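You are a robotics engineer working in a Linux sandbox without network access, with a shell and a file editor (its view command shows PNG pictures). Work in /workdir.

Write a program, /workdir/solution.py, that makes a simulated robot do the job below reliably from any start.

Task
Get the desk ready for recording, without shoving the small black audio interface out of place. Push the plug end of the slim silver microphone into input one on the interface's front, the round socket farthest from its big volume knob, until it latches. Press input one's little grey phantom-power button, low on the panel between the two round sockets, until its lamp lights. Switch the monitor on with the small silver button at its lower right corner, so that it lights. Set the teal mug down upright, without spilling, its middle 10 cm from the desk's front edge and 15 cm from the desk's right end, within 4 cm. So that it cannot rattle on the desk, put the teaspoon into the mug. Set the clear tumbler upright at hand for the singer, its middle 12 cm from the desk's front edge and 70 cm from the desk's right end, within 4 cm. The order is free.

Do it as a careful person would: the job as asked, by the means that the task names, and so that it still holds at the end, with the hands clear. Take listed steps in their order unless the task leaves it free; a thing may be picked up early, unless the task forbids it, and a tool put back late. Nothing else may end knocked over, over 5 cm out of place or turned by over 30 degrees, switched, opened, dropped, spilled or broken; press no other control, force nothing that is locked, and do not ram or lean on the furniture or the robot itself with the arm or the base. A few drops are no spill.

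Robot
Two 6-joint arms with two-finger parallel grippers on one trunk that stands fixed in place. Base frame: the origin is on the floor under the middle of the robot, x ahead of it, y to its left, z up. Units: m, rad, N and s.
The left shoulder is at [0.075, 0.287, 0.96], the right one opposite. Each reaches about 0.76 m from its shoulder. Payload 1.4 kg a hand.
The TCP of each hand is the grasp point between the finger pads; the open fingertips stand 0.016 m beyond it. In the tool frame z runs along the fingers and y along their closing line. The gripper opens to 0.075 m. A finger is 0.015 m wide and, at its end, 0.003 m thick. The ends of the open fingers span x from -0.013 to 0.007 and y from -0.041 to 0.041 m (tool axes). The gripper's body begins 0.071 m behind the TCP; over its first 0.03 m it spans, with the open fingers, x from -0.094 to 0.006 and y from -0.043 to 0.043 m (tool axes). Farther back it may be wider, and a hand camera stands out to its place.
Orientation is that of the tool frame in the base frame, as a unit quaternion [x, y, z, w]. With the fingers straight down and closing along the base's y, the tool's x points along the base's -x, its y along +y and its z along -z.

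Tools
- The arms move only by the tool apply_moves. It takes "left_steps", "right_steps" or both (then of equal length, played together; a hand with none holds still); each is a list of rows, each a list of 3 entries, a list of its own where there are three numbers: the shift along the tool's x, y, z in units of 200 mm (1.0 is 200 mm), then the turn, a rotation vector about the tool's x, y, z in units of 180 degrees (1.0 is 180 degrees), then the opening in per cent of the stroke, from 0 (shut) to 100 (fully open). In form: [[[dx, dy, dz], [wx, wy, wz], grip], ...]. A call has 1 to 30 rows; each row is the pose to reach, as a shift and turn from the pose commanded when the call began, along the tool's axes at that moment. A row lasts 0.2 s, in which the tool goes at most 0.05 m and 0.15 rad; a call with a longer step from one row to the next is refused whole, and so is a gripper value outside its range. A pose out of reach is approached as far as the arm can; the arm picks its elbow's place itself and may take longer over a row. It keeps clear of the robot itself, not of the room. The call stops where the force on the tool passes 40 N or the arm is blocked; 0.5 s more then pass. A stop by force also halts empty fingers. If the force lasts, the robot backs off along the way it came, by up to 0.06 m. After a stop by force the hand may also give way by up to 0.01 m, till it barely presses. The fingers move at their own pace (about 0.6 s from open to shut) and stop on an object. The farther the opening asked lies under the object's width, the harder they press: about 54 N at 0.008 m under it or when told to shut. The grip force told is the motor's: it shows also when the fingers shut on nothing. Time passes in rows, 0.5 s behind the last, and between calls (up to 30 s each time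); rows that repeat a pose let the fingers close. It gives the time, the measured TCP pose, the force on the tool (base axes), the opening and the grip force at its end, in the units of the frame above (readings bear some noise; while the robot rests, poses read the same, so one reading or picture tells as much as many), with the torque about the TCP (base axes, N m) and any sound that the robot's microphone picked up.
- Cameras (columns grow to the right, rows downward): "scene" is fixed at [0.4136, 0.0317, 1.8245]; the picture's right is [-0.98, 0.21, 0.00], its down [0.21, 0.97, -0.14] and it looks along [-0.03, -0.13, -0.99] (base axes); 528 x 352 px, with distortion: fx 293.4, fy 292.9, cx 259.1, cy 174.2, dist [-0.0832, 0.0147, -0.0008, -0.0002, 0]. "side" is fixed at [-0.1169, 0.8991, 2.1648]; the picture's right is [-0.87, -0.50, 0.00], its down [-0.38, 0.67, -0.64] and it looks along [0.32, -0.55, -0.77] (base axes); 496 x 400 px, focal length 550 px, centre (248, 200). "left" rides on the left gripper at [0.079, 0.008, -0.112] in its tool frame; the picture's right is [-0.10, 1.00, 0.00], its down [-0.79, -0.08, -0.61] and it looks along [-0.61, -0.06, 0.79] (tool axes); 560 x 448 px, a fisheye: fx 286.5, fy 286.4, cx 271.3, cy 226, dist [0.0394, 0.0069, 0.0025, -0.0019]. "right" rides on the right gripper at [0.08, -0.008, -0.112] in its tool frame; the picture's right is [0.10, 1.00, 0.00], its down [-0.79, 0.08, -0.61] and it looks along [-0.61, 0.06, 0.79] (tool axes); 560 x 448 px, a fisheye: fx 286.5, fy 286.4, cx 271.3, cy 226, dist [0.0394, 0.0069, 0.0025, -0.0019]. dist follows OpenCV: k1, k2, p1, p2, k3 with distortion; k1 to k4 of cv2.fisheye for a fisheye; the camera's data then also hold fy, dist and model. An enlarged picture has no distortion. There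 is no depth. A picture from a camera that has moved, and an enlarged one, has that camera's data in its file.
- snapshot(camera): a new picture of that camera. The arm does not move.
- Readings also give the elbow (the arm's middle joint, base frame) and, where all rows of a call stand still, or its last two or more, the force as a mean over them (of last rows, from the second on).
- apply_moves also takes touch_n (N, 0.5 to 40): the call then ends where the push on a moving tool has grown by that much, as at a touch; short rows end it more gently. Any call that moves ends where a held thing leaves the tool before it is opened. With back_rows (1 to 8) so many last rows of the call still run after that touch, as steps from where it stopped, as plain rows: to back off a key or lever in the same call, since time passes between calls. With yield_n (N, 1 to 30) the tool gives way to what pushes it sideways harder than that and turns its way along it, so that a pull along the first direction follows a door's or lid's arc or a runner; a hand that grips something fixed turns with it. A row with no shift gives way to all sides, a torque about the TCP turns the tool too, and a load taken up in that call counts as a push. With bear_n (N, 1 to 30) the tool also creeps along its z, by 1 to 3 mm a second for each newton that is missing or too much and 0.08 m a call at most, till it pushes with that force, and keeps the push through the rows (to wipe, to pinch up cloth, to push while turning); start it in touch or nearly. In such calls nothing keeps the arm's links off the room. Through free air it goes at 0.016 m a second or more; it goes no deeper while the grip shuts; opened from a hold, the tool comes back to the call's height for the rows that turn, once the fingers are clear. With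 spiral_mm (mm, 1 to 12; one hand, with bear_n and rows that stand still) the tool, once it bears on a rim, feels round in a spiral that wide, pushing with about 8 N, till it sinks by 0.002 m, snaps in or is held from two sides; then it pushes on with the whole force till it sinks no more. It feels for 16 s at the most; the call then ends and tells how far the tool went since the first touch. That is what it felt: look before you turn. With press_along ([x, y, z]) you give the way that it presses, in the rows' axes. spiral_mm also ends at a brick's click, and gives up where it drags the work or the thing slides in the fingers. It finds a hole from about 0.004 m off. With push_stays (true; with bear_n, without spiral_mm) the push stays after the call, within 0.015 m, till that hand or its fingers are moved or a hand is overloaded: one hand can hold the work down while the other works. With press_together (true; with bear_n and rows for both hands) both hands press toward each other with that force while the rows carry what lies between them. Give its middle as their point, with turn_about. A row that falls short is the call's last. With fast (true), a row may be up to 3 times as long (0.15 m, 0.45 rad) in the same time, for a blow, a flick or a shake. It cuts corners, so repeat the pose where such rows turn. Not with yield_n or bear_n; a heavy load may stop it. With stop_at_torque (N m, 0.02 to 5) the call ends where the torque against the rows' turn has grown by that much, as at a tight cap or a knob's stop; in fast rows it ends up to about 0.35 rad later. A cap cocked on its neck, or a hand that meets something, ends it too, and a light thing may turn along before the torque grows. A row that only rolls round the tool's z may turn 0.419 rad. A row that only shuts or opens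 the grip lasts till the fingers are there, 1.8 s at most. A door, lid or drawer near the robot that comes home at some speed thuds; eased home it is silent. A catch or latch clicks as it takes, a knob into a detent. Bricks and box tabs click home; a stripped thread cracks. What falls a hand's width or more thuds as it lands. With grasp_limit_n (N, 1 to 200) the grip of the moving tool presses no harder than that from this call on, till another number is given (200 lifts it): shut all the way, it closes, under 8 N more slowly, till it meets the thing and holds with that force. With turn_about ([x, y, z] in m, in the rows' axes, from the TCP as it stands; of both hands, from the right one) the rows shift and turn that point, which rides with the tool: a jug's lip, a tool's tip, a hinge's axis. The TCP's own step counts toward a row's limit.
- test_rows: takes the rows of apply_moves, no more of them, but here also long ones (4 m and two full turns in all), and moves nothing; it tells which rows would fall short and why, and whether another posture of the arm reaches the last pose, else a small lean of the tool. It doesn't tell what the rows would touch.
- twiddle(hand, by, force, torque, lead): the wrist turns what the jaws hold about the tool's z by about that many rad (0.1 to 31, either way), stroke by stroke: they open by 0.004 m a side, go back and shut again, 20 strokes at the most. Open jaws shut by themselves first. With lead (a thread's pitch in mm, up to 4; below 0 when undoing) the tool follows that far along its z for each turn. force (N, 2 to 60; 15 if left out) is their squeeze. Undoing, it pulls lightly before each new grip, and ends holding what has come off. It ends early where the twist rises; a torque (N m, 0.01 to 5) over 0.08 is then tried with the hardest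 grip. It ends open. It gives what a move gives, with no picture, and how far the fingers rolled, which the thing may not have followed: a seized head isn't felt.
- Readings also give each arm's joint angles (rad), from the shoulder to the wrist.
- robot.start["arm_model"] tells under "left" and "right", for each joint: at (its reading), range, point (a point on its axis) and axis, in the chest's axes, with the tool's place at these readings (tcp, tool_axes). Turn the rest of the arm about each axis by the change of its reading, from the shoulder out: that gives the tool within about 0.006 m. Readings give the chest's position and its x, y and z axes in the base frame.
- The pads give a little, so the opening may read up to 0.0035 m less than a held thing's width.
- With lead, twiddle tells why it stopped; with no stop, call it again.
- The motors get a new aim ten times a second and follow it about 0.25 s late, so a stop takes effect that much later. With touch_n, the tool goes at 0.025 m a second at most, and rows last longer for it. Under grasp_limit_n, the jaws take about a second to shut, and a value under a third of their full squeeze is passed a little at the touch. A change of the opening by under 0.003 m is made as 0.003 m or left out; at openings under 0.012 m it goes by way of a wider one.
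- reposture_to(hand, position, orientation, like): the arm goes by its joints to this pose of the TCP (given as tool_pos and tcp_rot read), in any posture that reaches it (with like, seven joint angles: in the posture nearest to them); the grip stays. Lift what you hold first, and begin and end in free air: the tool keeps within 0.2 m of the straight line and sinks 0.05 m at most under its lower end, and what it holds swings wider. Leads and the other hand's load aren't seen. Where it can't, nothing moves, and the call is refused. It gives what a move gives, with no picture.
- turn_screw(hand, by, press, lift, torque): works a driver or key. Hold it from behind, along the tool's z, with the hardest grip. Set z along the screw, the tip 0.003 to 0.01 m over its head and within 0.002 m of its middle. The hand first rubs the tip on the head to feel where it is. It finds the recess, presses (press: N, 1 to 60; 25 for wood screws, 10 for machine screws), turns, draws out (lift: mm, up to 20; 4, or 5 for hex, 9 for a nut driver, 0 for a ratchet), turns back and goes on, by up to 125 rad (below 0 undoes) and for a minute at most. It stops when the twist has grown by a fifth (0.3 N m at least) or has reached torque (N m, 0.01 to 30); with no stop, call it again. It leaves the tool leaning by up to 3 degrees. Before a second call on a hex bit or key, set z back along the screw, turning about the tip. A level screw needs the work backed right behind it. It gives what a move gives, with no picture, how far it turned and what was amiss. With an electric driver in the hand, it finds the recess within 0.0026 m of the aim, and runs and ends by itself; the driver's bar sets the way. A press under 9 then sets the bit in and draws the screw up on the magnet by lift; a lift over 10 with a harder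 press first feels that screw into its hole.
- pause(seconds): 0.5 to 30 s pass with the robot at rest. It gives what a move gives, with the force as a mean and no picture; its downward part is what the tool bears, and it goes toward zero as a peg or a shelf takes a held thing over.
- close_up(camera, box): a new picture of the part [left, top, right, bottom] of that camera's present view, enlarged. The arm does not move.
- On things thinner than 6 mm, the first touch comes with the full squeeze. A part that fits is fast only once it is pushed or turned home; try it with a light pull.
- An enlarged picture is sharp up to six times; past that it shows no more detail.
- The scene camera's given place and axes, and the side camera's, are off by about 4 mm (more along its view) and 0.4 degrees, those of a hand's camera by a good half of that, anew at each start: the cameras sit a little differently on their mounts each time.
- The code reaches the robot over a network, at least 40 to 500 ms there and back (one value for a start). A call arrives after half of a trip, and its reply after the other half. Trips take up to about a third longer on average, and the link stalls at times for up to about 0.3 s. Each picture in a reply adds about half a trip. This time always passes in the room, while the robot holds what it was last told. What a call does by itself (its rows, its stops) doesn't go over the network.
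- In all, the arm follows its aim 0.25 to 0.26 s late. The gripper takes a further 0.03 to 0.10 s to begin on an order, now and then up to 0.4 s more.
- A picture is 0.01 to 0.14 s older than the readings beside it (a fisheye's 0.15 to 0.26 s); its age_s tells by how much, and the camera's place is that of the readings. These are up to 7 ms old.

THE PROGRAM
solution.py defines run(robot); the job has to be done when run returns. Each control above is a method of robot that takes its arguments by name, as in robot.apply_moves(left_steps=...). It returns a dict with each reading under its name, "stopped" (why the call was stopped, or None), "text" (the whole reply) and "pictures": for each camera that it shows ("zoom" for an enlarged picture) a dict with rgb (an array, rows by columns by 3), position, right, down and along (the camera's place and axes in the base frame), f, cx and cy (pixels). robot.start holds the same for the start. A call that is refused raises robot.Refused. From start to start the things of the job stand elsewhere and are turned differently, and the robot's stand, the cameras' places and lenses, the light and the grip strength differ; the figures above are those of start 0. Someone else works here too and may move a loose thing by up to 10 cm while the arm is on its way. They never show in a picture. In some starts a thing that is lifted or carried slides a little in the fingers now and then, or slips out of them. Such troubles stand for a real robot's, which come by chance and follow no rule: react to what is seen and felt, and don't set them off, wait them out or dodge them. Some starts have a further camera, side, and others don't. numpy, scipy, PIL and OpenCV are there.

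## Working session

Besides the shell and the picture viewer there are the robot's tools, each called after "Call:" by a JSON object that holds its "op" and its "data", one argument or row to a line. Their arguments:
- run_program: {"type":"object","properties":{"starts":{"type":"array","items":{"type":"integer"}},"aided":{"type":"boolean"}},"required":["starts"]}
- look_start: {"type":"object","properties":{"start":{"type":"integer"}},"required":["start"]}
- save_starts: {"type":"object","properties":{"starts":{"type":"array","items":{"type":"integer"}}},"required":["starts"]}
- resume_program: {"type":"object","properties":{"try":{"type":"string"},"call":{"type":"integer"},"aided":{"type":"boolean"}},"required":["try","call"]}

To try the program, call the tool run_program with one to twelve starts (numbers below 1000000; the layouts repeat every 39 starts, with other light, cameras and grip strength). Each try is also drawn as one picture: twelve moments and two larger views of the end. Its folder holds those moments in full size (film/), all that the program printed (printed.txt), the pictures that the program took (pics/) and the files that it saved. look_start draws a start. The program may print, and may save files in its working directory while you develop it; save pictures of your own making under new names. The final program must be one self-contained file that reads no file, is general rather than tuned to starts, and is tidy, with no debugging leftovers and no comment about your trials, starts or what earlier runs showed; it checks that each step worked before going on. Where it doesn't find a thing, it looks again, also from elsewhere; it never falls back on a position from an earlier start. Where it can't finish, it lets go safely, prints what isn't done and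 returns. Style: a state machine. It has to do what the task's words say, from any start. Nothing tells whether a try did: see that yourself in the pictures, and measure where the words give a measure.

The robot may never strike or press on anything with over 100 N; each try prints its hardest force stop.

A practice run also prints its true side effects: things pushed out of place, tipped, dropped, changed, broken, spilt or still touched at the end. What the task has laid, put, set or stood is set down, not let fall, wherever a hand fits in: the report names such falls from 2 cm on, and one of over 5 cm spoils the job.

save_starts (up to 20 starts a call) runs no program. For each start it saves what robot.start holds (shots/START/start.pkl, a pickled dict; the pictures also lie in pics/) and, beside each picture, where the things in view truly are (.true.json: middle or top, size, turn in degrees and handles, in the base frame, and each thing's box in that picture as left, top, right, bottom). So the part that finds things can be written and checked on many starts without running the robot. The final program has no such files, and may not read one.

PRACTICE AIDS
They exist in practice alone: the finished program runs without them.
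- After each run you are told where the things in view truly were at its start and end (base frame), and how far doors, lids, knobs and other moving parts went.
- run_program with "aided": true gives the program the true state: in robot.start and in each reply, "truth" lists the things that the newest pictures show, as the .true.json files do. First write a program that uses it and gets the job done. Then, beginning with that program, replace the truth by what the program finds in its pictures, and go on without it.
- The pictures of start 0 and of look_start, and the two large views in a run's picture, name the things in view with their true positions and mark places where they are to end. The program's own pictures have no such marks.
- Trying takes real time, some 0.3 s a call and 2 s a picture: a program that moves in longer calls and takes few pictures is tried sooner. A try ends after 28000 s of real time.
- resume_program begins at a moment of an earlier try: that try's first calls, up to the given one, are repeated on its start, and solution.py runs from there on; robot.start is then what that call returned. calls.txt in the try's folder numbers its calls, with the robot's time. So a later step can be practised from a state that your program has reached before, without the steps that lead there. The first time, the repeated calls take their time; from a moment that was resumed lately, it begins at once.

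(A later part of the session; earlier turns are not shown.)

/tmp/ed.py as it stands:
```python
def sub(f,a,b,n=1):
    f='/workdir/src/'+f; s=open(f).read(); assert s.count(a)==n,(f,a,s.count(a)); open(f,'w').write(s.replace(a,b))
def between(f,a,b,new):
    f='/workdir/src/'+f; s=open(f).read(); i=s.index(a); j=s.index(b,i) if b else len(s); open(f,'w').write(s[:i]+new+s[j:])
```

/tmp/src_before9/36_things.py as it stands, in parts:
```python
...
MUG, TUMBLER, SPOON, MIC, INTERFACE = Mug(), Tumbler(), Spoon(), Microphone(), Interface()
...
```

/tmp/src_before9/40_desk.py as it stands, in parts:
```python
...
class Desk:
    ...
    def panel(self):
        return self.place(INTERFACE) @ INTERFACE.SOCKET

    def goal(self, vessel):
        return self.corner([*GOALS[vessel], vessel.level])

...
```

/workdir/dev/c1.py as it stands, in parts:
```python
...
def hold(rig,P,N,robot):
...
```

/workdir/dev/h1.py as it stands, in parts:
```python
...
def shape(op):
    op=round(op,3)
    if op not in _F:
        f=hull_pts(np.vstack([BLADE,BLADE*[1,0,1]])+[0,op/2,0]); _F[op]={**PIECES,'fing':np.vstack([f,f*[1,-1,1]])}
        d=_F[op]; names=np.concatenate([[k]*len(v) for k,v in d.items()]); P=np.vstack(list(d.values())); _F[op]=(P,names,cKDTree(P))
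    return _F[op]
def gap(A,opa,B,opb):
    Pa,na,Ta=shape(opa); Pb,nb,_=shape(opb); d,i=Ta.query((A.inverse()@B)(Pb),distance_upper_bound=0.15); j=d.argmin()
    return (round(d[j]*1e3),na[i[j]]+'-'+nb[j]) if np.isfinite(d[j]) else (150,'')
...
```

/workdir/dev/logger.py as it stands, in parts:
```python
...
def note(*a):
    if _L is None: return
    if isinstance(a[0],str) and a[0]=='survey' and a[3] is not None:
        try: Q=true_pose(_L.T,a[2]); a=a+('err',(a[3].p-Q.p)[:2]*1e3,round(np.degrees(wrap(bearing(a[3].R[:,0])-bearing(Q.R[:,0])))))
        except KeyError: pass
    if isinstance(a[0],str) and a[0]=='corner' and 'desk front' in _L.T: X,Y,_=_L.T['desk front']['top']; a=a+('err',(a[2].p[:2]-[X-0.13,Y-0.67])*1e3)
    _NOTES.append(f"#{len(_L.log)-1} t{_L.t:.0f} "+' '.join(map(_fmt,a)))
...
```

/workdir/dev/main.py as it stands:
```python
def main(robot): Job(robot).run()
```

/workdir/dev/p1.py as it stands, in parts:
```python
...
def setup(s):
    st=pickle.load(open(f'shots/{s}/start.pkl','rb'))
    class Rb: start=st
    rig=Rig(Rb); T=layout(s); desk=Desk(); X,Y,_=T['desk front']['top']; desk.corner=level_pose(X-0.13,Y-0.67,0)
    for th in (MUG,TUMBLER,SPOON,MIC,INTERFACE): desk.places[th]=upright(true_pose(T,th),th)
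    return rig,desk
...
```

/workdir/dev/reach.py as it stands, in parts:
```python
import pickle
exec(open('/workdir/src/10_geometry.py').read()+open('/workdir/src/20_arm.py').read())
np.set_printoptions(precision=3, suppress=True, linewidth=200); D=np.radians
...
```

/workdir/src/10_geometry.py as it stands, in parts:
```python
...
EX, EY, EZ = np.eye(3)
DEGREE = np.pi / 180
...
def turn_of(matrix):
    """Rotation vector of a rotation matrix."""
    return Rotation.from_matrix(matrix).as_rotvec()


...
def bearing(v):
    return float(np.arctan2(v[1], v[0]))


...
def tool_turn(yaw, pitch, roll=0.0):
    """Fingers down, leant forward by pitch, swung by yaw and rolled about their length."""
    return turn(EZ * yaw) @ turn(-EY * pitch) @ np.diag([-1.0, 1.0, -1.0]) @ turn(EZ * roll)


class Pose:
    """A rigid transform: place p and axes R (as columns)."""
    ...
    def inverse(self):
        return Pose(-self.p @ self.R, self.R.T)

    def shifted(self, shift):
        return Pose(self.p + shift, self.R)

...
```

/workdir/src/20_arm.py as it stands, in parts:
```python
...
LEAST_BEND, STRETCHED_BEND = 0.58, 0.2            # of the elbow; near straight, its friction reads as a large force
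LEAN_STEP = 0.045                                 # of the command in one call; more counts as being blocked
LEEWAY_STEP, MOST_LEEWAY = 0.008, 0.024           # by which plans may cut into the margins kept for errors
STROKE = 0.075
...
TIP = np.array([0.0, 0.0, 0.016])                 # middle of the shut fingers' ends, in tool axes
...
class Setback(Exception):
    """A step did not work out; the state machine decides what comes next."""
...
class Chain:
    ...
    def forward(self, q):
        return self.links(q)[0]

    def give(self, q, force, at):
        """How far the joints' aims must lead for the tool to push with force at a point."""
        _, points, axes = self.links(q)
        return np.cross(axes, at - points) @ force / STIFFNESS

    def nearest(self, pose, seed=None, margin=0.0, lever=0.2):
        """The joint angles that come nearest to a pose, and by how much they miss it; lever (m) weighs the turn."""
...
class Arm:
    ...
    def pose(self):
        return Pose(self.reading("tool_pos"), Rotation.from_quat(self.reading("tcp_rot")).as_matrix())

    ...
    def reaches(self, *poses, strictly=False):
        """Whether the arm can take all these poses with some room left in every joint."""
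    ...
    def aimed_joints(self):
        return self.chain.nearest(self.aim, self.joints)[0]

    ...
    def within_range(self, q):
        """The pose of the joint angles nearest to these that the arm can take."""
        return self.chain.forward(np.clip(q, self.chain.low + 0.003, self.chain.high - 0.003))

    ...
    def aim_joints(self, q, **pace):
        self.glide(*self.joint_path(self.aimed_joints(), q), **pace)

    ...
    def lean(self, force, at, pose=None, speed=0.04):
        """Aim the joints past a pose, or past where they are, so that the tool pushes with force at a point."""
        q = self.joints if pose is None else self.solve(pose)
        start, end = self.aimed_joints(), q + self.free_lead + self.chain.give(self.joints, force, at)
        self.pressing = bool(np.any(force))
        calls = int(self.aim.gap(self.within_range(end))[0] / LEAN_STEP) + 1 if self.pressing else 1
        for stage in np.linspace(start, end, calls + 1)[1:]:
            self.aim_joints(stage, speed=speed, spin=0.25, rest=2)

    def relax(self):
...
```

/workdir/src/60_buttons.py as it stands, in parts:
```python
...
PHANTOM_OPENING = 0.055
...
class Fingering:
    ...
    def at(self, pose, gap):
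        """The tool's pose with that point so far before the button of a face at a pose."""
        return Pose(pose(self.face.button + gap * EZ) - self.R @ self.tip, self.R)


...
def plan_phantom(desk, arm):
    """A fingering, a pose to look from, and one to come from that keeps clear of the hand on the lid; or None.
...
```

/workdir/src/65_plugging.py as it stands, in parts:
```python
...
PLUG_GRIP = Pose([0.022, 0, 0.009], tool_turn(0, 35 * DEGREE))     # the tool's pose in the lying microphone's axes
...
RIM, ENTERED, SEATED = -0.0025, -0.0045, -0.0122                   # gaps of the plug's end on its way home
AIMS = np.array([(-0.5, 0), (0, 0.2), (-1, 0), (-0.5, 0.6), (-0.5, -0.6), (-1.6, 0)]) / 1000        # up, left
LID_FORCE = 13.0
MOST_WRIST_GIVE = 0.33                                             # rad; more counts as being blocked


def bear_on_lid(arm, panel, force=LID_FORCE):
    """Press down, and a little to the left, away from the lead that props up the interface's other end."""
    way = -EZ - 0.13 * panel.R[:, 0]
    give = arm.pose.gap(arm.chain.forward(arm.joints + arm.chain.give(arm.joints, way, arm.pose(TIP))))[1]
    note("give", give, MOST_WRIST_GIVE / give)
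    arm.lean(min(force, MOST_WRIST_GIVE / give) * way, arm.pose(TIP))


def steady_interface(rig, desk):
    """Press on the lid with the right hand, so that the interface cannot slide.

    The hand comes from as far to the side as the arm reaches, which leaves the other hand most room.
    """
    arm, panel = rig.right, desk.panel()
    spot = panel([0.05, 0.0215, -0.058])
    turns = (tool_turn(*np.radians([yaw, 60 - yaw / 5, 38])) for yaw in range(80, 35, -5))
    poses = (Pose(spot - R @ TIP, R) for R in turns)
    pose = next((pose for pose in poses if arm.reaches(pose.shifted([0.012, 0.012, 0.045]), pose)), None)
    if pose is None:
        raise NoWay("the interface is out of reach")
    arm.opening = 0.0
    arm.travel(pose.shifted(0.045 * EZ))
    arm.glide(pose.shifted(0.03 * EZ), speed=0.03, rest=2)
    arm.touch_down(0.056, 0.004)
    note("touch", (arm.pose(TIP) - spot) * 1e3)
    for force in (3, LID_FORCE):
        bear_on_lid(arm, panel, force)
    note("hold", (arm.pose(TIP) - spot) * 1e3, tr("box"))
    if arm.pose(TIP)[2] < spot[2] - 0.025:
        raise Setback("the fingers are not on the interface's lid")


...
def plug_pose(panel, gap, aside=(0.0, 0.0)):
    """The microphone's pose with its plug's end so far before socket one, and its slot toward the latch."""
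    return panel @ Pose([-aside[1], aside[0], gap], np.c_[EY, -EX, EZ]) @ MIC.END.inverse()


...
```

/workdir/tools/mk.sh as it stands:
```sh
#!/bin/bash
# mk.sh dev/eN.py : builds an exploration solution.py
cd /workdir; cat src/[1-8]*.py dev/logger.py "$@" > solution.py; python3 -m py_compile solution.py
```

```bash
cd /workdir; cat > /tmp/t12.py <<'E'
exec(open('dev/env.py').read())
R=pickle.load(open('/tmp/hold.pkl','rb'))
def feats(r):
    run,i,st,p,Rm,pa,Ra,q,qa,f,n,dt=r
    d=pa-p; w=turn_of(Ra@Rm.T); o={}
    for nm,M in(('m',Rm),('a',Ra)):
        for k in range(3): o[f'{nm}d{k}']=(M.T@d)[k]; o[f'{nm}w{k}']=(M.T@w)[k]
    for k in range(3): o[f'w{k}']=w[k]
    for k in (0.05,0.1,0.15,0.2,0.25,0.3): o[f'g{k}']=np.linalg.norm(d-k*(Ra[:,2]-Rm[:,2]))
    l=qa-q; o['l12']=l[1]+l[2]; o['l123']=l[1]+l[2]+l[3]; o['n012']=np.linalg.norm(l[:3])
    o['pos']=np.linalg.norm(d); o['dz']=-d[2]; o['az']=pa[2]; o['ax']=pa[0]; o['rot']=np.linalg.norm(w)
    for j in range(6): o[f'l{j}']=l[j]; o[f'qa{j}']=qa[j]
    o['tipz']=(pa+Ra@TIP)[2]
    return o
X=[feats(r) for r in R]; y=np.array([r[2] for r in R])
keys=list(X[0]); A=np.array([[x[k] for k in keys] for x in X])
out=[]
for j,k in enumerate(keys):
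  for sg in(1,-1):
    v=sg*A[:,j]; best=max((np.mean((v>t)==y),t) for t in v); out.append((best[0],k,sg,best[1],v[~y].max(),v[y].min()))
for o in sorted(out,reverse=True)[:6]: print(o)
from scipy.optimize import linprog
from itertools import combinations
Z=(A-A.mean(0))/A.std(0); s=np.where(y,1,-1); n=len(y); out=[]
for c in combinations(range(len(keys)),2):
    m=2;M=np.c_[Z[:,c],np.ones(n)]
    r=linprog(np.r_[np.zeros(m+1),np.ones(n)],A_ub=np.c_[-s[:,None]*M,-np.eye(n)],b_ub=-np.ones(n),bounds=[(None,None)]*(m+1)+[(0,None)]*n)
    w=r.x[:m+1]; out.append((r.fun,int(np.sum(np.sign(M@w)!=s)),[keys[j] for j in c],w[:m]/A.std(0)[list(c)]))
for o in sorted(out,key=lambda o:o[0])[:8]: print(o)
E
python3 /tmp/t12.py | cut -c1-160
```

```text
(np.float64(0.8809523809523809), 'l12', 1, np.float64(0.1315044463382422), np.float64(0.15650950444364264), np.float64(0.11340441029187476))
(np.float64(0.8809523809523809), 'g0.25', 1, np.float64(0.04101278070015797), np.float64(0.07699140876906961), np.float64(0.029624976439957103))
(np.float64(0.8809523809523809), 'g0.2', 1, np.float64(0.05106744190294292), np.float64(0.0735044056186532), np.float64(0.04432478828302543))
(np.float64(0.876984126984127), 'mw1', 1, np.float64(0.23104646592021635), np.float64(0.3199179821537063), np.float64(0.15083670719433453))
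(np.float64(0.876984126984127), 'g0.15', 1, np.float64(0.06216187877076227), np.float64(0.07491442143278432), np.float64(0.05232915669153538))
(np.float64(0.876984126984127), 'g0.1', 1, np.float64(0.0730516453227165), np.float64(0.08728543384242549), np.float64(0.06056187708046684))
(23.945663379537187, 8, ['dz', 'l4'], array([ 399.2008, -135.6019]))
(25.483615850636248, 12, ['g0.15', 'l4'], array([313.1706, -86.077 ]))
(26.867450645428633, 10, ['g0.2', 'l4'], array([328.3851, -85.9474]))
(27.519032089116266, 9, ['dz', 'l5'], array([364.7661, 342.3509]))
(30.726722077575378, 12, ['l12', 'l4'], array([114.9581, -51.9028]))
(32.15952807356383, 13, ['g0.1', 'l4'], array([241.0246, -82.4885]))
(34.483488557901254, 12, ['l12', 'l5'], array([128.5135, 181.7296]))
(36.402032576288725, 15, ['l1', 'l4'], array([188.4648, -63.7089]))
```

```bash
cd /workdir; sed -n 1,72p src/40_desk.py; grep -n "def tool_turn" -A12 src/10_geometry.py
```

```text
# ---------------------------------------------------------------- the desk

GOALS = {MUG: (0.10, 0.15), TUMBLER: (0.12, 0.70)}        # from the front edge and the right end
NEAR_ENOUGH = 0.02
WITHIN_REACH = level_pose(0.44, 0.0, 0.0), (0.26, 0.52)   # an area: its middle and half sizes


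class Desk:
    """Where the desk's corner and the things on it were last seen."""

    def __init__(self, corner=None, places=()):
        self.corner, self.places = corner, dict(places)
        self.offset = np.zeros(3)                 # from a thing's known place to where a hand has just found it
        self.mic_roll = 0.0                       # how far its slot leans to the right, as a hand last saw it

    def imagined(self, thing, pose):
        """The desk as it would be with a thing at another pose."""
        return Desk(self.corner, {**self.places, thing: pose})

    def place(self, thing):
        if thing not in self.places:
            raise Setback(f"{thing.name} is not in sight")
        return self.places[thing]

    def front_part(self):
        """The area where loose things can be."""
        if self.corner is None:
            return WITHIN_REACH
        return self.corner @ Pose([0.19, 0.48, 0], np.eye(3)), (0.20, 0.48)

    def panel(self):
        return self.place(INTERFACE) @ INTERFACE.SOCKET

    def goal(self, vessel):
        return self.corner([*GOALS[vessel], vessel.level])

    def at_goal(self, vessel):
        return (self.corner is not None and vessel in self.places
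                and flat_distance(self.places[vessel](vessel.middle), self.goal(vessel)) < NEAR_ENOUGH)

    def plugged(self):
        return MIC in self.places and self.places[MIC].p[2] > DESK_HEIGHT + MIC.level + 0.005

    def spoon_in_mug(self):
        return SPOON in self.places and self.places[SPOON].p[2] > DESK_HEIGHT + 0.04

    def margin(self, points):
        """How far the outermost of these points lies inside the desk's edges."""
        return float(self.corner.inverse()(np.atleast_2d(points))[:, :2].min())

    def clearance(self, points, without=(), radii=0.0):
        """The least distance from these points to the things on the desk."""
        least = 1.0
        for thing, pose in self.places.items():
            if thing not in without:
                offsets = np.atleast_2d(points)[:, None] - pose(thing.posts[:, :3])
                beside = np.hypot(offsets[..., 0], offsets[..., 1]) - thing.posts[:, 3] - np.reshape(radii, (-1, 1))
                over = offsets[..., 2]
                outside = np.hypot(np.maximum(beside, 0), np.maximum(over, 0))
                least = min(least, np.min(outside + np.minimum(np.maximum(beside, over), 0)))
        return float(least)

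    def room(self, thing, pose, without=()):
        """The least distance from a thing at a pose to the others."""
        feet = pose(thing.posts[:, :3] * [1, 1, 0] - thing.level * EZ)
        return self.clearance(feet, (thing, *without), thing.posts[:, 3])

    def hand_room(self, pose, opening, without=()):
        """The least distance from a hand to the things, and from its housing to the desk."""
        return min(self.clearance(pose(hand_shape(opening)), without), pose(HOUSING)[:, 2].min() - DESK_HEIGHT - 0.005)
54:def tool_turn(yaw, pitch, roll=0.0):
55-    """Fingers down, leant forward by pitch, swung by yaw and rolled about their length."""
56-    return turn(EZ * yaw) @ turn(-EY * pitch) @ np.diag([-1.0, 1.0, -1.0]) @ turn(EZ * roll)
57-
58-
59-class Pose:
60-    """A rigid transform: place p and axes R (as columns)."""
61-
62-    def __init__(self, p, R):
63-        self.p, self.R = np.array(p, float), np.array(R, float)
64-
65-    def __call__(self, points):
66-        return np.asarray(points, float) @ self.R.T + self.p
```

```bash
cd /workdir; cat > dev/h3.py <<'E'
exec(open('dev/h1.py').read().split("def replay")[0])
def lefts(rig,desk):
    arm=rig.left; panel=desk.panel(); out=[]
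    for th in (MUG,TUMBLER,SPOON,MIC): desk.places.pop(th,None)
    f,look,gate=plan_phantom(desk,arm)
    def led(p,F,at):
        q=arm.chain.nearest(p)[0]; return arm.chain.forward(q+arm.chain.give(q,F,at))
    p=f.at(panel,-0.0012); out+=[(x,PHANTOM_OPENING,'ph') for x in (p,led(p,-4.4*panel.R[:,2],p(f.tip)),f.at(panel,0.028),look,gate)]
    h=lambda g,a=(0,0): plug_pose(panel,g,a)@PLUG_GRIP
    out+=[(x,0.02,'pl') for x in (h(0.032,(0.006,0.022)),h(0.02),h(SEATED),led(h(ENTERED),-6*panel.R[:,2],panel.p))]+[(h(SEATED).shifted(0.035*EZ),0.032,'up')]
    return out
if __name__=='__main__':
  for s in map(int,sys.argv[1:]):
    rig,desk=setup(s); panel=desk.panel(); Ls=lefts(rig,desk); arm=rig.right; res=[]
    for a,n,yaw,pitch,roll in product((50,),(-58,-40),(30,40,50,60,70,80),(25,32,39,46,53),(20,38,55)):
        spot=panel([a/1e3,0.0215,n/1e3]); R=tool_turn(*np.radians([yaw,pitch,roll])); pose=Pose(spot-R@TIP,R)
        if not arm.reaches(pose.shifted([0.012,0.012,0.045]),pose): continue
        q=arm.chain.nearest(pose)[0]; l=arm.chain.give(q,10*(-EZ-0.13*panel.R[:,0]),spot); dz=(pose.p-arm.chain.forward(q+l).p)[2]
        g=min((gap(L,o,pose.shifted(-0.005*EZ),0)+(t,) for L,o,t in Ls))
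        res.append((round(0.6/(dz-0.34*l[4]),1),round(dz*1e3),g,(a,n,yaw,pitch,roll),round(q[2],2)))
    print('layout',s,panel.p,len(res)); best=-1
    for r in sorted(res,reverse=True):
        if r[2][0]>best or r[3][2:] in((40,53,38),(50,53,38)): print('  ',r); best=max(best,r[2][0])
E
python3 dev/h3.py 19 18 0
```

```text
layout 19 [0.5815 0.0253 0.7565] 38
   (np.float64(12.0), 73, (12, 'cam-cam', 'ph'), (50, -40, 60, 53, 55), np.float64(0.97))
   (np.float64(11.4), 73, (30, 'fing-fing', 'ph'), (50, -40, 60, 53, 38), np.float64(1.0))
   (np.float64(9.6), 76, (14, 'cam-cam', 'ph'), (50, -40, 50, 53, 38), np.float64(1.2))
   (np.float64(9.2), 79, (19, 'cam-cam', 'ph'), (50, -58, 50, 53, 38), np.float64(1.03))
   (np.float64(8.3), 80, (2, 'cam-cam', 'ph'), (50, -40, 40, 53, 38), np.float64(1.32))
   (np.float64(8.0), 83, (5, 'cam-cam', 'ph'), (50, -58, 40, 53, 38), np.float64(1.18))
layout 18 [0.5315 0.0753 0.7565] 69
   (np.float64(14.4), 68, (32, 'fing-fing', 'ph'), (50, -40, 70, 53, 55), np.float64(1.06))
   (np.float64(12.7), 70, (40, 'fing-fing', 'ph'), (50, -58, 70, 53, 38), np.float64(0.91))
   (np.float64(9.4), 75, (12, 'cam-cam', 'ph'), (50, -40, 50, 53, 38), np.float64(1.42))
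   (np.float64(9.0), 77, (18, 'cam-cam', 'ph'), (50, -58, 50, 53, 38), np.float64(1.3))
   (np.float64(8.2), 78, (1, 'cam-cam', 'ph'), (50, -40, 40, 53, 38), np.float64(1.51))
   (np.float64(7.9), 81, (4, 'cam-cam', 'ph'), (50, -58, 40, 53, 38), np.float64(1.39))
layout 0 [0.4815 0.0253 0.7565] 155
   (np.float64(30.8), 53, (35, 'fing-fing', 'ph'), (50, -40, 80, 53, 55), np.float64(1.32))
   (np.float64(27.3), 56, (43, 'fing-fing', 'ph'), (50, -58, 80, 53, 55), np.float64(1.17))
   (np.float64(24.3), 55, (44, 'fing-fing', 'ph'), (50, -58, 80, 53, 38), np.float64(1.23))
   (np.float64(12.0), 62, (11, 'cam-cam', 'ph'), (50, -40, 50, 53, 38), np.float64(1.82))
   (np.float64(11.5), 64, (17, 'cam-cam', 'ph'), (50, -58, 50, 53, 38), np.float64(1.72))
   (np.float64(10.0), 65, (1, 'cam-cam', 'ph'), (50, -40, 40, 53, 38), np.float64(1.9))
   (np.float64(9.7), 68, (3, 'cam-cam', 'ph'), (50, -58, 40, 53, 38), np.float64(1.8))
```

```bash
cd /workdir; grep -n "class Interface" -A42 src/36_things.py | cut -c1-170; ls runs/046_start136 runs/046_start136/film | head -40
```

```text
254:class Interface(Thing):
255-    """The origin is the middle of its black lid; x points away from the robot."""
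256-
257-    name, level, radius, yaws = "the interface", 0.050, 130, np.radians(np.arange(-45, 46, 1.5))
258-    grain, least_match = 0.4, 0.6
259-    SOCKET = Pose([-0.0645, 0.0895, -0.0215], np.c_[-EY, EZ, -EX])
260-    posts = np.array([[x, y, 0.018, 0.033] for x in (-0.048, 0, 0.038) for y in np.linspace(-0.082, 0.082, 6)])
261-
262-    @staticmethod
263-    def cue(flat):
264-        return greyness(flat) * np.clip(2 - 5 * flat.mean(2) / np.percentile(flat.mean(2), 70) / 2, 0, 1)
265-
266-    @staticmethod
267-    def plan(x, y):
268-        return block(x, y, 135, 215)
269-
270-    def find(self, picture, guess, reach, slack):
271-        for _, pose in self.roughly(picture, (Pose(guess.p, np.eye(3)), (reach, reach)), slack):
272-            return pose
273-        raise Setback(f"{self.name} is not in sight")
274-
275-
276-MUG, TUMBLER, SPOON, MIC, INTERFACE = Mug(), Tumbler(), Spoon(), Microphone(), Interface()
277-
278-
279-def mosaic(pictures, plane, half_width, half_height, grain):
280-    """Log colours that the pictures show on a plane; NaN where none shows it."""
281-    whole = np.full((*lattice(half_width, half_height, grain)[0].shape, 3), np.nan, np.float32)
282-    for picture in pictures:
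283-        flat, seen = flattened(picture, plane, half_width, half_height, grain)
284-        whole[seen] = np.log(flat[seen] + 5.0)
285-    return whole
286-
287-
288-def strongest_step(profile, inner, outer):
289-    """Where a profile rises most, comparing so many values after and before; and by how much."""
290-    rises = np.convolve(np.nan_to_num(profile), np.r_[np.ones(inner) / inner, -np.ones(outer) / outer], "valid")
291-    known = np.convolve(np.isnan(profile), np.ones(inner + outer), "valid") == 0
292-    return np.argmax(rises * known) + outer - 0.5, np.max(rises * known)
293-
294-
295-def desk_corner(pictures, inside):
296-    """The desk's front right corner, with x into the desk; inside is a point of its bare front part."""
runs/046_start136:
calls.txt
film
film.png
log.pkl
notes.txt
pics
printed.txt
solution.py

runs/046_start136/film:
00_0s.png
01_34s.png
02_71s.png
03_113s.png
04_162s.png
05_230s.png
06_320s.png
07_439s.png
08_604s.png
09_709s.png
10_835s.png
11_965s.png
```

View /workdir/runs/046_start136/film/05_230s.png

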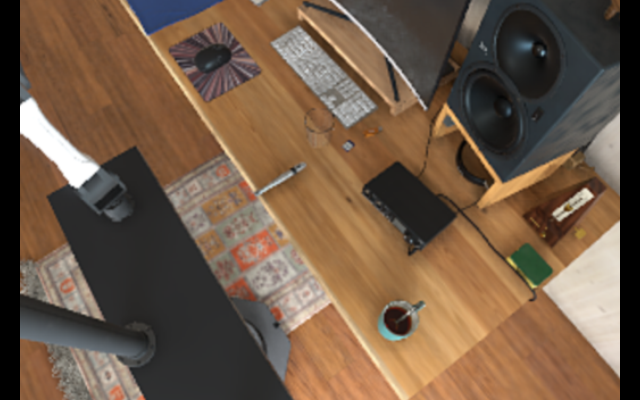

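```bash
cd /workdir; cat > dev/h4.py <<'E'
exec(open('dev/h3.py').read().split("if __name__")[0])
def box_gap(panel,pose):
    P,names,_=shape(0.0); keep=names!='fing'; Q=panel.inverse()(pose(P[keep]))*1e3
    lo,hi=np.array([-22,-30,-135]),np.array([200,21.5+8,22])
    return round(np.linalg.norm(np.maximum(np.maximum(lo-Q,Q-hi),0),axis=1).min())
if __name__=='__main__':
  for s in map(int,sys.argv[1:]):
    rig,desk=setup(s); panel=desk.panel(); Ls=lefts(rig,desk); arm=rig.right; res=[]
    for a,n,yaw,pitch,roll in product((50,),(-58,-40),(50,60,70,80),(45,50,55,60,65),(38,55,70)):
        spot=panel([a/1e3,0.0215,n/1e3]); R=tool_turn(*np.radians([yaw,pitch,roll])); pose=Pose(spot-R@TIP,R)
        if not arm.reaches(pose.shifted([0.012,0.012,0.045]),pose): continue
        q=arm.chain.nearest(pose)[0]; l=arm.chain.give(q,10*(-EZ-0.13*panel.R[:,0]),spot); dz=(pose.p-arm.chain.forward(q+l).p)[2]
        g=min((gap(L,o,pose.shifted(-0.005*EZ),0)+(t,) for L,o,t in Ls))
        res.append((round(float(0.6/(dz-0.34*l[4])),1),round(dz*1e3),g,box_gap(panel,pose.shifted(-0.005*EZ)),(a,n,yaw,pitch,roll),np.round(q,2)))
    print('layout',s,panel.p,len(res))
    for r in sorted(res,key=lambda r:-r[0]):
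        if r[2][0]>20 and r[3]>5 and r[0]>11.5: print('  ',*r)
E
python3 dev/h4.py 19 18
```

```text
layout 19 [0.5815 0.0253 0.7565] 48
   11.6 71 (29, 'fing-fing', 'ph') 19 (50, -40, 60, 50, 38) [0.3  1.21 0.91 0.31 1.02 0.13]
layout 18 [0.5315 0.0753 0.7565] 85
   14.7 67 (31, 'fing-fing', 'ph') 13 (50, -40, 70, 50, 55) [0.38 1.18 0.98 0.31 0.96 0.33]
   13.7 66 (32, 'fing-fing', 'ph') 19 (50, -40, 70, 50, 38) [0.4  1.15 1.02 0.29 0.97 0.06]
   13.3 68 (33, 'fing-fing', 'ph') 11 (50, -40, 70, 55, 38) [0.38 1.12 1.14 0.12 0.91 0.09]
   12.5 71 (41, 'fing-fing', 'ph') 11 (50, -58, 70, 55, 38) [0.37 1.21 0.97 0.21 0.91 0.08]
   12.0 66 (28, 'fing-fing', 'ph') 26 (50, -40, 60, 45, 38) [0.43 1.1  1.08 0.28 1.15 0.2 ]
```

```bash
cd /workdir; cp -r src /tmp/src_before10; cat > /tmp/e.py <<'E'
exec(open('/tmp/ed.py').read())
sub('20_arm.py','''LEAN_STEP = 0.045                                 # of the command in one call; more counts as being blocked
''','')
sub('20_arm.py','''        start, end = self.aimed_joints(), q + self.free_lead + self.chain.give(self.joints, force, at)
        self.pressing = bool(np.any(force))
        calls = int(self.aim.gap(self.within_range(end))[0] / LEAN_STEP) + 1 if self.pressing else 1
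        for stage in np.linspace(start, end, calls + 1)[1:]:
            self.aim_joints(stage, speed=speed, spin=0.25, rest=2)
''','''        self.pressing = bool(np.any(force))
        self.aim_joints(q + self.free_lead + self.chain.give(self.joints, force, at), speed=speed, spin=0.25, rest=2)
''')
between('65_plugging.py','LID_FORCE = 13.0','def steady_interface','''LID_FORCE = 13.0
MOST_SINK = 0.068                                                  # of the command under the hand on the lid


def bear_on_lid(arm, panel, force=LID_FORCE):
    """Press down, and a little to the left, away from the lead that props up the interface's other end.

    Where the robot stops the arm, it presses anew and more lightly.
    """
    way, joints = -EZ - 0.13 * panel.R[:, 0], arm.joints
    sink = (arm.chain.forward(joints).p - arm.chain.forward(joints + arm.chain.give(joints, way, arm.pose(TIP))).p)[2]
    for share in (1.0, 0.78, 0.6):
        with suppress(Setback):
            note("bear", share * min(force, MOST_SINK / sink), bearing(arm.pose.R[:, 2]) / DEGREE)
            arm.lean(share * min(force, MOST_SINK / sink) * way, arm.pose(TIP))
            return
    raise Setback("the hand cannot bear on the interface's lid")


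''')
sub('65_plugging.py','spot = panel([0.05, 0.0215, -0.058])','spot = panel([0.05, 0.0215, -0.05])')
sub('65_plugging.py','[yaw, 60 - yaw / 5, 38]','[yaw, 70 - 0.3 * yaw, 38]')
sub('65_plugging.py','pose.shifted([0.012, 0.012, 0.045]), pose)','pose.shifted([0.008, 0.008, 0.045]), pose)')
E
python3 /tmp/e.py; sed -n 8,48p src/65_plugging.py
cat > dev/h5.py <<'E'
exec(open('dev/h4.py').read().split("if __name__")[0])
for s in range(39):
    rig,desk=setup(s); panel=desk.panel(); Ls=lefts(rig,desk); arm=rig.right
    class Stop(Exception): pass
    def trav(goal,*a,**k):
        global pose; pose=goal.shifted(-0.045*EZ); raise Stop
    arm.travel=trav
    with suppress(Stop): steady_interface(rig,desk)
    q=arm.chain.nearest(pose)[0]; l=arm.chain.give(q,(-EZ-0.13*panel.R[:,0]),pose(TIP)); sink=(pose.p-arm.chain.forward(q+l).p)[2]; F=min(13,MOST_SINK/sink)
    dz=(pose.p-arm.chain.forward(q+l*10).p)[2]
    g=min((gap(L,o,pose.shifted(-0.005*EZ),0)+(t,) for L,o,t in Ls))
    print(s,round(np.degrees(bearing(pose.R[:,2]))),'F %.1f lim %.1f'%(F,0.6/(dz-3.4*l[4])),g[0],box_gap(panel,pose.shifted(-0.005*EZ)),round(q[2],2),end=' | ')
E
python3 dev/h5.py
```

```text
RIM, ENTERED, SEATED = -0.0025, -0.0045, -0.0122                   # gaps of the plug's end on its way home
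AIMS = np.array([(-0.5, 0), (0, 0.2), (-1, 0), (-0.5, 0.6), (-0.5, -0.6), (-1.6, 0)]) / 1000        # up, left
LID_FORCE = 13.0
MOST_SINK = 0.068                                                  # of the command under the hand on the lid


def bear_on_lid(arm, panel, force=LID_FORCE):
    """Press down, and a little to the left, away from the lead that props up the interface's other end.

    Where the robot stops the arm, it presses anew and more lightly.
    """
    way, joints = -EZ - 0.13 * panel.R[:, 0], arm.joints
    sink = (arm.chain.forward(joints).p - arm.chain.forward(joints + arm.chain.give(joints, way, arm.pose(TIP))).p)[2]
    for share in (1.0, 0.78, 0.6):
        with suppress(Setback):
            note("bear", share * min(force, MOST_SINK / sink), bearing(arm.pose.R[:, 2]) / DEGREE)
            arm.lean(share * min(force, MOST_SINK / sink) * way, arm.pose(TIP))
            return
    raise Setback("the hand cannot bear on the interface's lid")


def steady_interface(rig, desk):
    """Press on the lid with the right hand, so that the interface cannot slide.

    The hand comes from as far to the side as the arm reaches, which leaves the other hand most room.
    """
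    arm, panel = rig.right, desk.panel()
    spot = panel([0.05, 0.0215, -0.05])
    turns = (tool_turn(*np.radians([yaw, 70 - 0.3 * yaw, 38])) for yaw in range(80, 35, -5))
    poses = (Pose(spot - R @ TIP, R) for R in turns)
    pose = next((pose for pose in poses if arm.reaches(pose.shifted([0.008, 0.008, 0.045]), pose)), None)
    if pose is None:
        raise NoWay("the interface is out of reach")
    arm.opening = 0.0
    arm.travel(pose.shifted(0.045 * EZ))
    arm.glide(pose.shifted(0.03 * EZ), speed=0.03, rest=2)
    arm.touch_down(0.056, 0.004)
    note("touch", (arm.pose(TIP) - spot) * 1e3)
    for force in (3, LID_FORCE):
        bear_on_lid(arm, panel, force)
    note("hold", (arm.pose(TIP) - spot) * 1e3, tr("box"))Traceback (most recent call last):
  File "/workdir/dev/h5.py", line 1, in <module>
    exec(open('dev/h4.py').read().split("if __name__")[0])
    ~~~~^^^^^^^^^^^^^^^^^^^^^^^^^^^^^^^^^^^^^^^^^^^^^^^^^^
  File "<string>", line 1
    exec(open('dev/h3.py').read().split("
                                        ^
SyntaxError: unterminated string literal (detected at line 1)
```

```bash
cd /workdir; sed -i "1s/.*/exec(open('dev\/h4.py').read().rsplit('if __name__',1)[0])/" dev/h5.py; python3 dev/h5.py
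```

```text
0 80 F 12.7 lim 24.2 38 19 1.17 | 1 80 F 13.0 lim 31.6 36 25 1.24 | 2 75 F 11.7 lim 21.5 37 23 0.94 | 3 80 F 12.7 lim 24.2 38 19 1.17 | 4 80 F 12.7 lim 24.3 38 19 1.17 | 5 80 F 12.7 lim 24.3 36 25 1.17 | 6 70 F 10.5 lim 16.0 35 21 1.03 | 7 80 F 12.7 lim 24.3 36 25 1.17 | 8 80 F 13.0 lim 31.5 38 19 1.25 | 9 80 F 13.0 lim 31.4 34 19 1.53 | 10 80 F 12.8 lim 23.0 34 19 1.41 | 11 60 F 8.7 lim 11.1 32 16 0.85 | 12 75 F 11.7 lim 21.6 37 23 0.94 | 13 80 F 12.7 lim 24.3 38 19 1.17 | 14 80 F 12.9 lim 23.1 34 19 1.42 | 15 70 F 10.5 lim 16.0 35 21 1.03 | 16 80 F 13.0 lim 31.5 38 19 1.25 | 17 75 F 11.7 lim 21.6 37 23 0.94 | 18 70 F 9.6 lim 13.3 35 21 0.88 | 19 60 F 8.7 lim 11.1 32 16 0.85 | 20 80 F 13.0 lim 31.6 30 25 1.53 | 21 80 F 13.0 lim 31.3 34 19 1.53 | 22 70 F 9.6 lim 13.4 35 21 0.88 | 23 70 F 10.5 lim 16.0 35 21 1.04 | 24 70 F 10.5 lim 16.0 35 21 1.03 | 25 75 F 11.7 lim 21.6 37 23 0.95 | 26 75 F 11.7 lim 21.5 37 23 0.94 | 27 80 F 12.7 lim 24.2 38 19 1.17 | 28 70 F 10.5 lim 16.1 34 21 1.04 | 29 80 F 13.0 lim 31.6 36 25 1.24 | 30 80 F 11.5 lim 19.1 34 19 1.03 | 31 80 F 13.0 lim 31.6 36 25 1.24 | 32 80 F 13.0 lim 31.5 34 19 1.53 | 33 80 F 11.5 lim 19.1 34 19 1.03 | 34 75 F 11.7 lim 21.6 35 23 0.94 | 35 80 F 13.0 lim 31.4 34 19 1.53 | 36 80 F 12.7 lim 24.4 36 25 1.17 | 37 80 F 11.5 lim 19.1 34 19 1.03 | 38 75 F 11.7 lim 21.5 37 23 0.94 | 
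```

```bash
cd /workdir; tools/mk.sh dev/main.py
```

```text
(no output)
```

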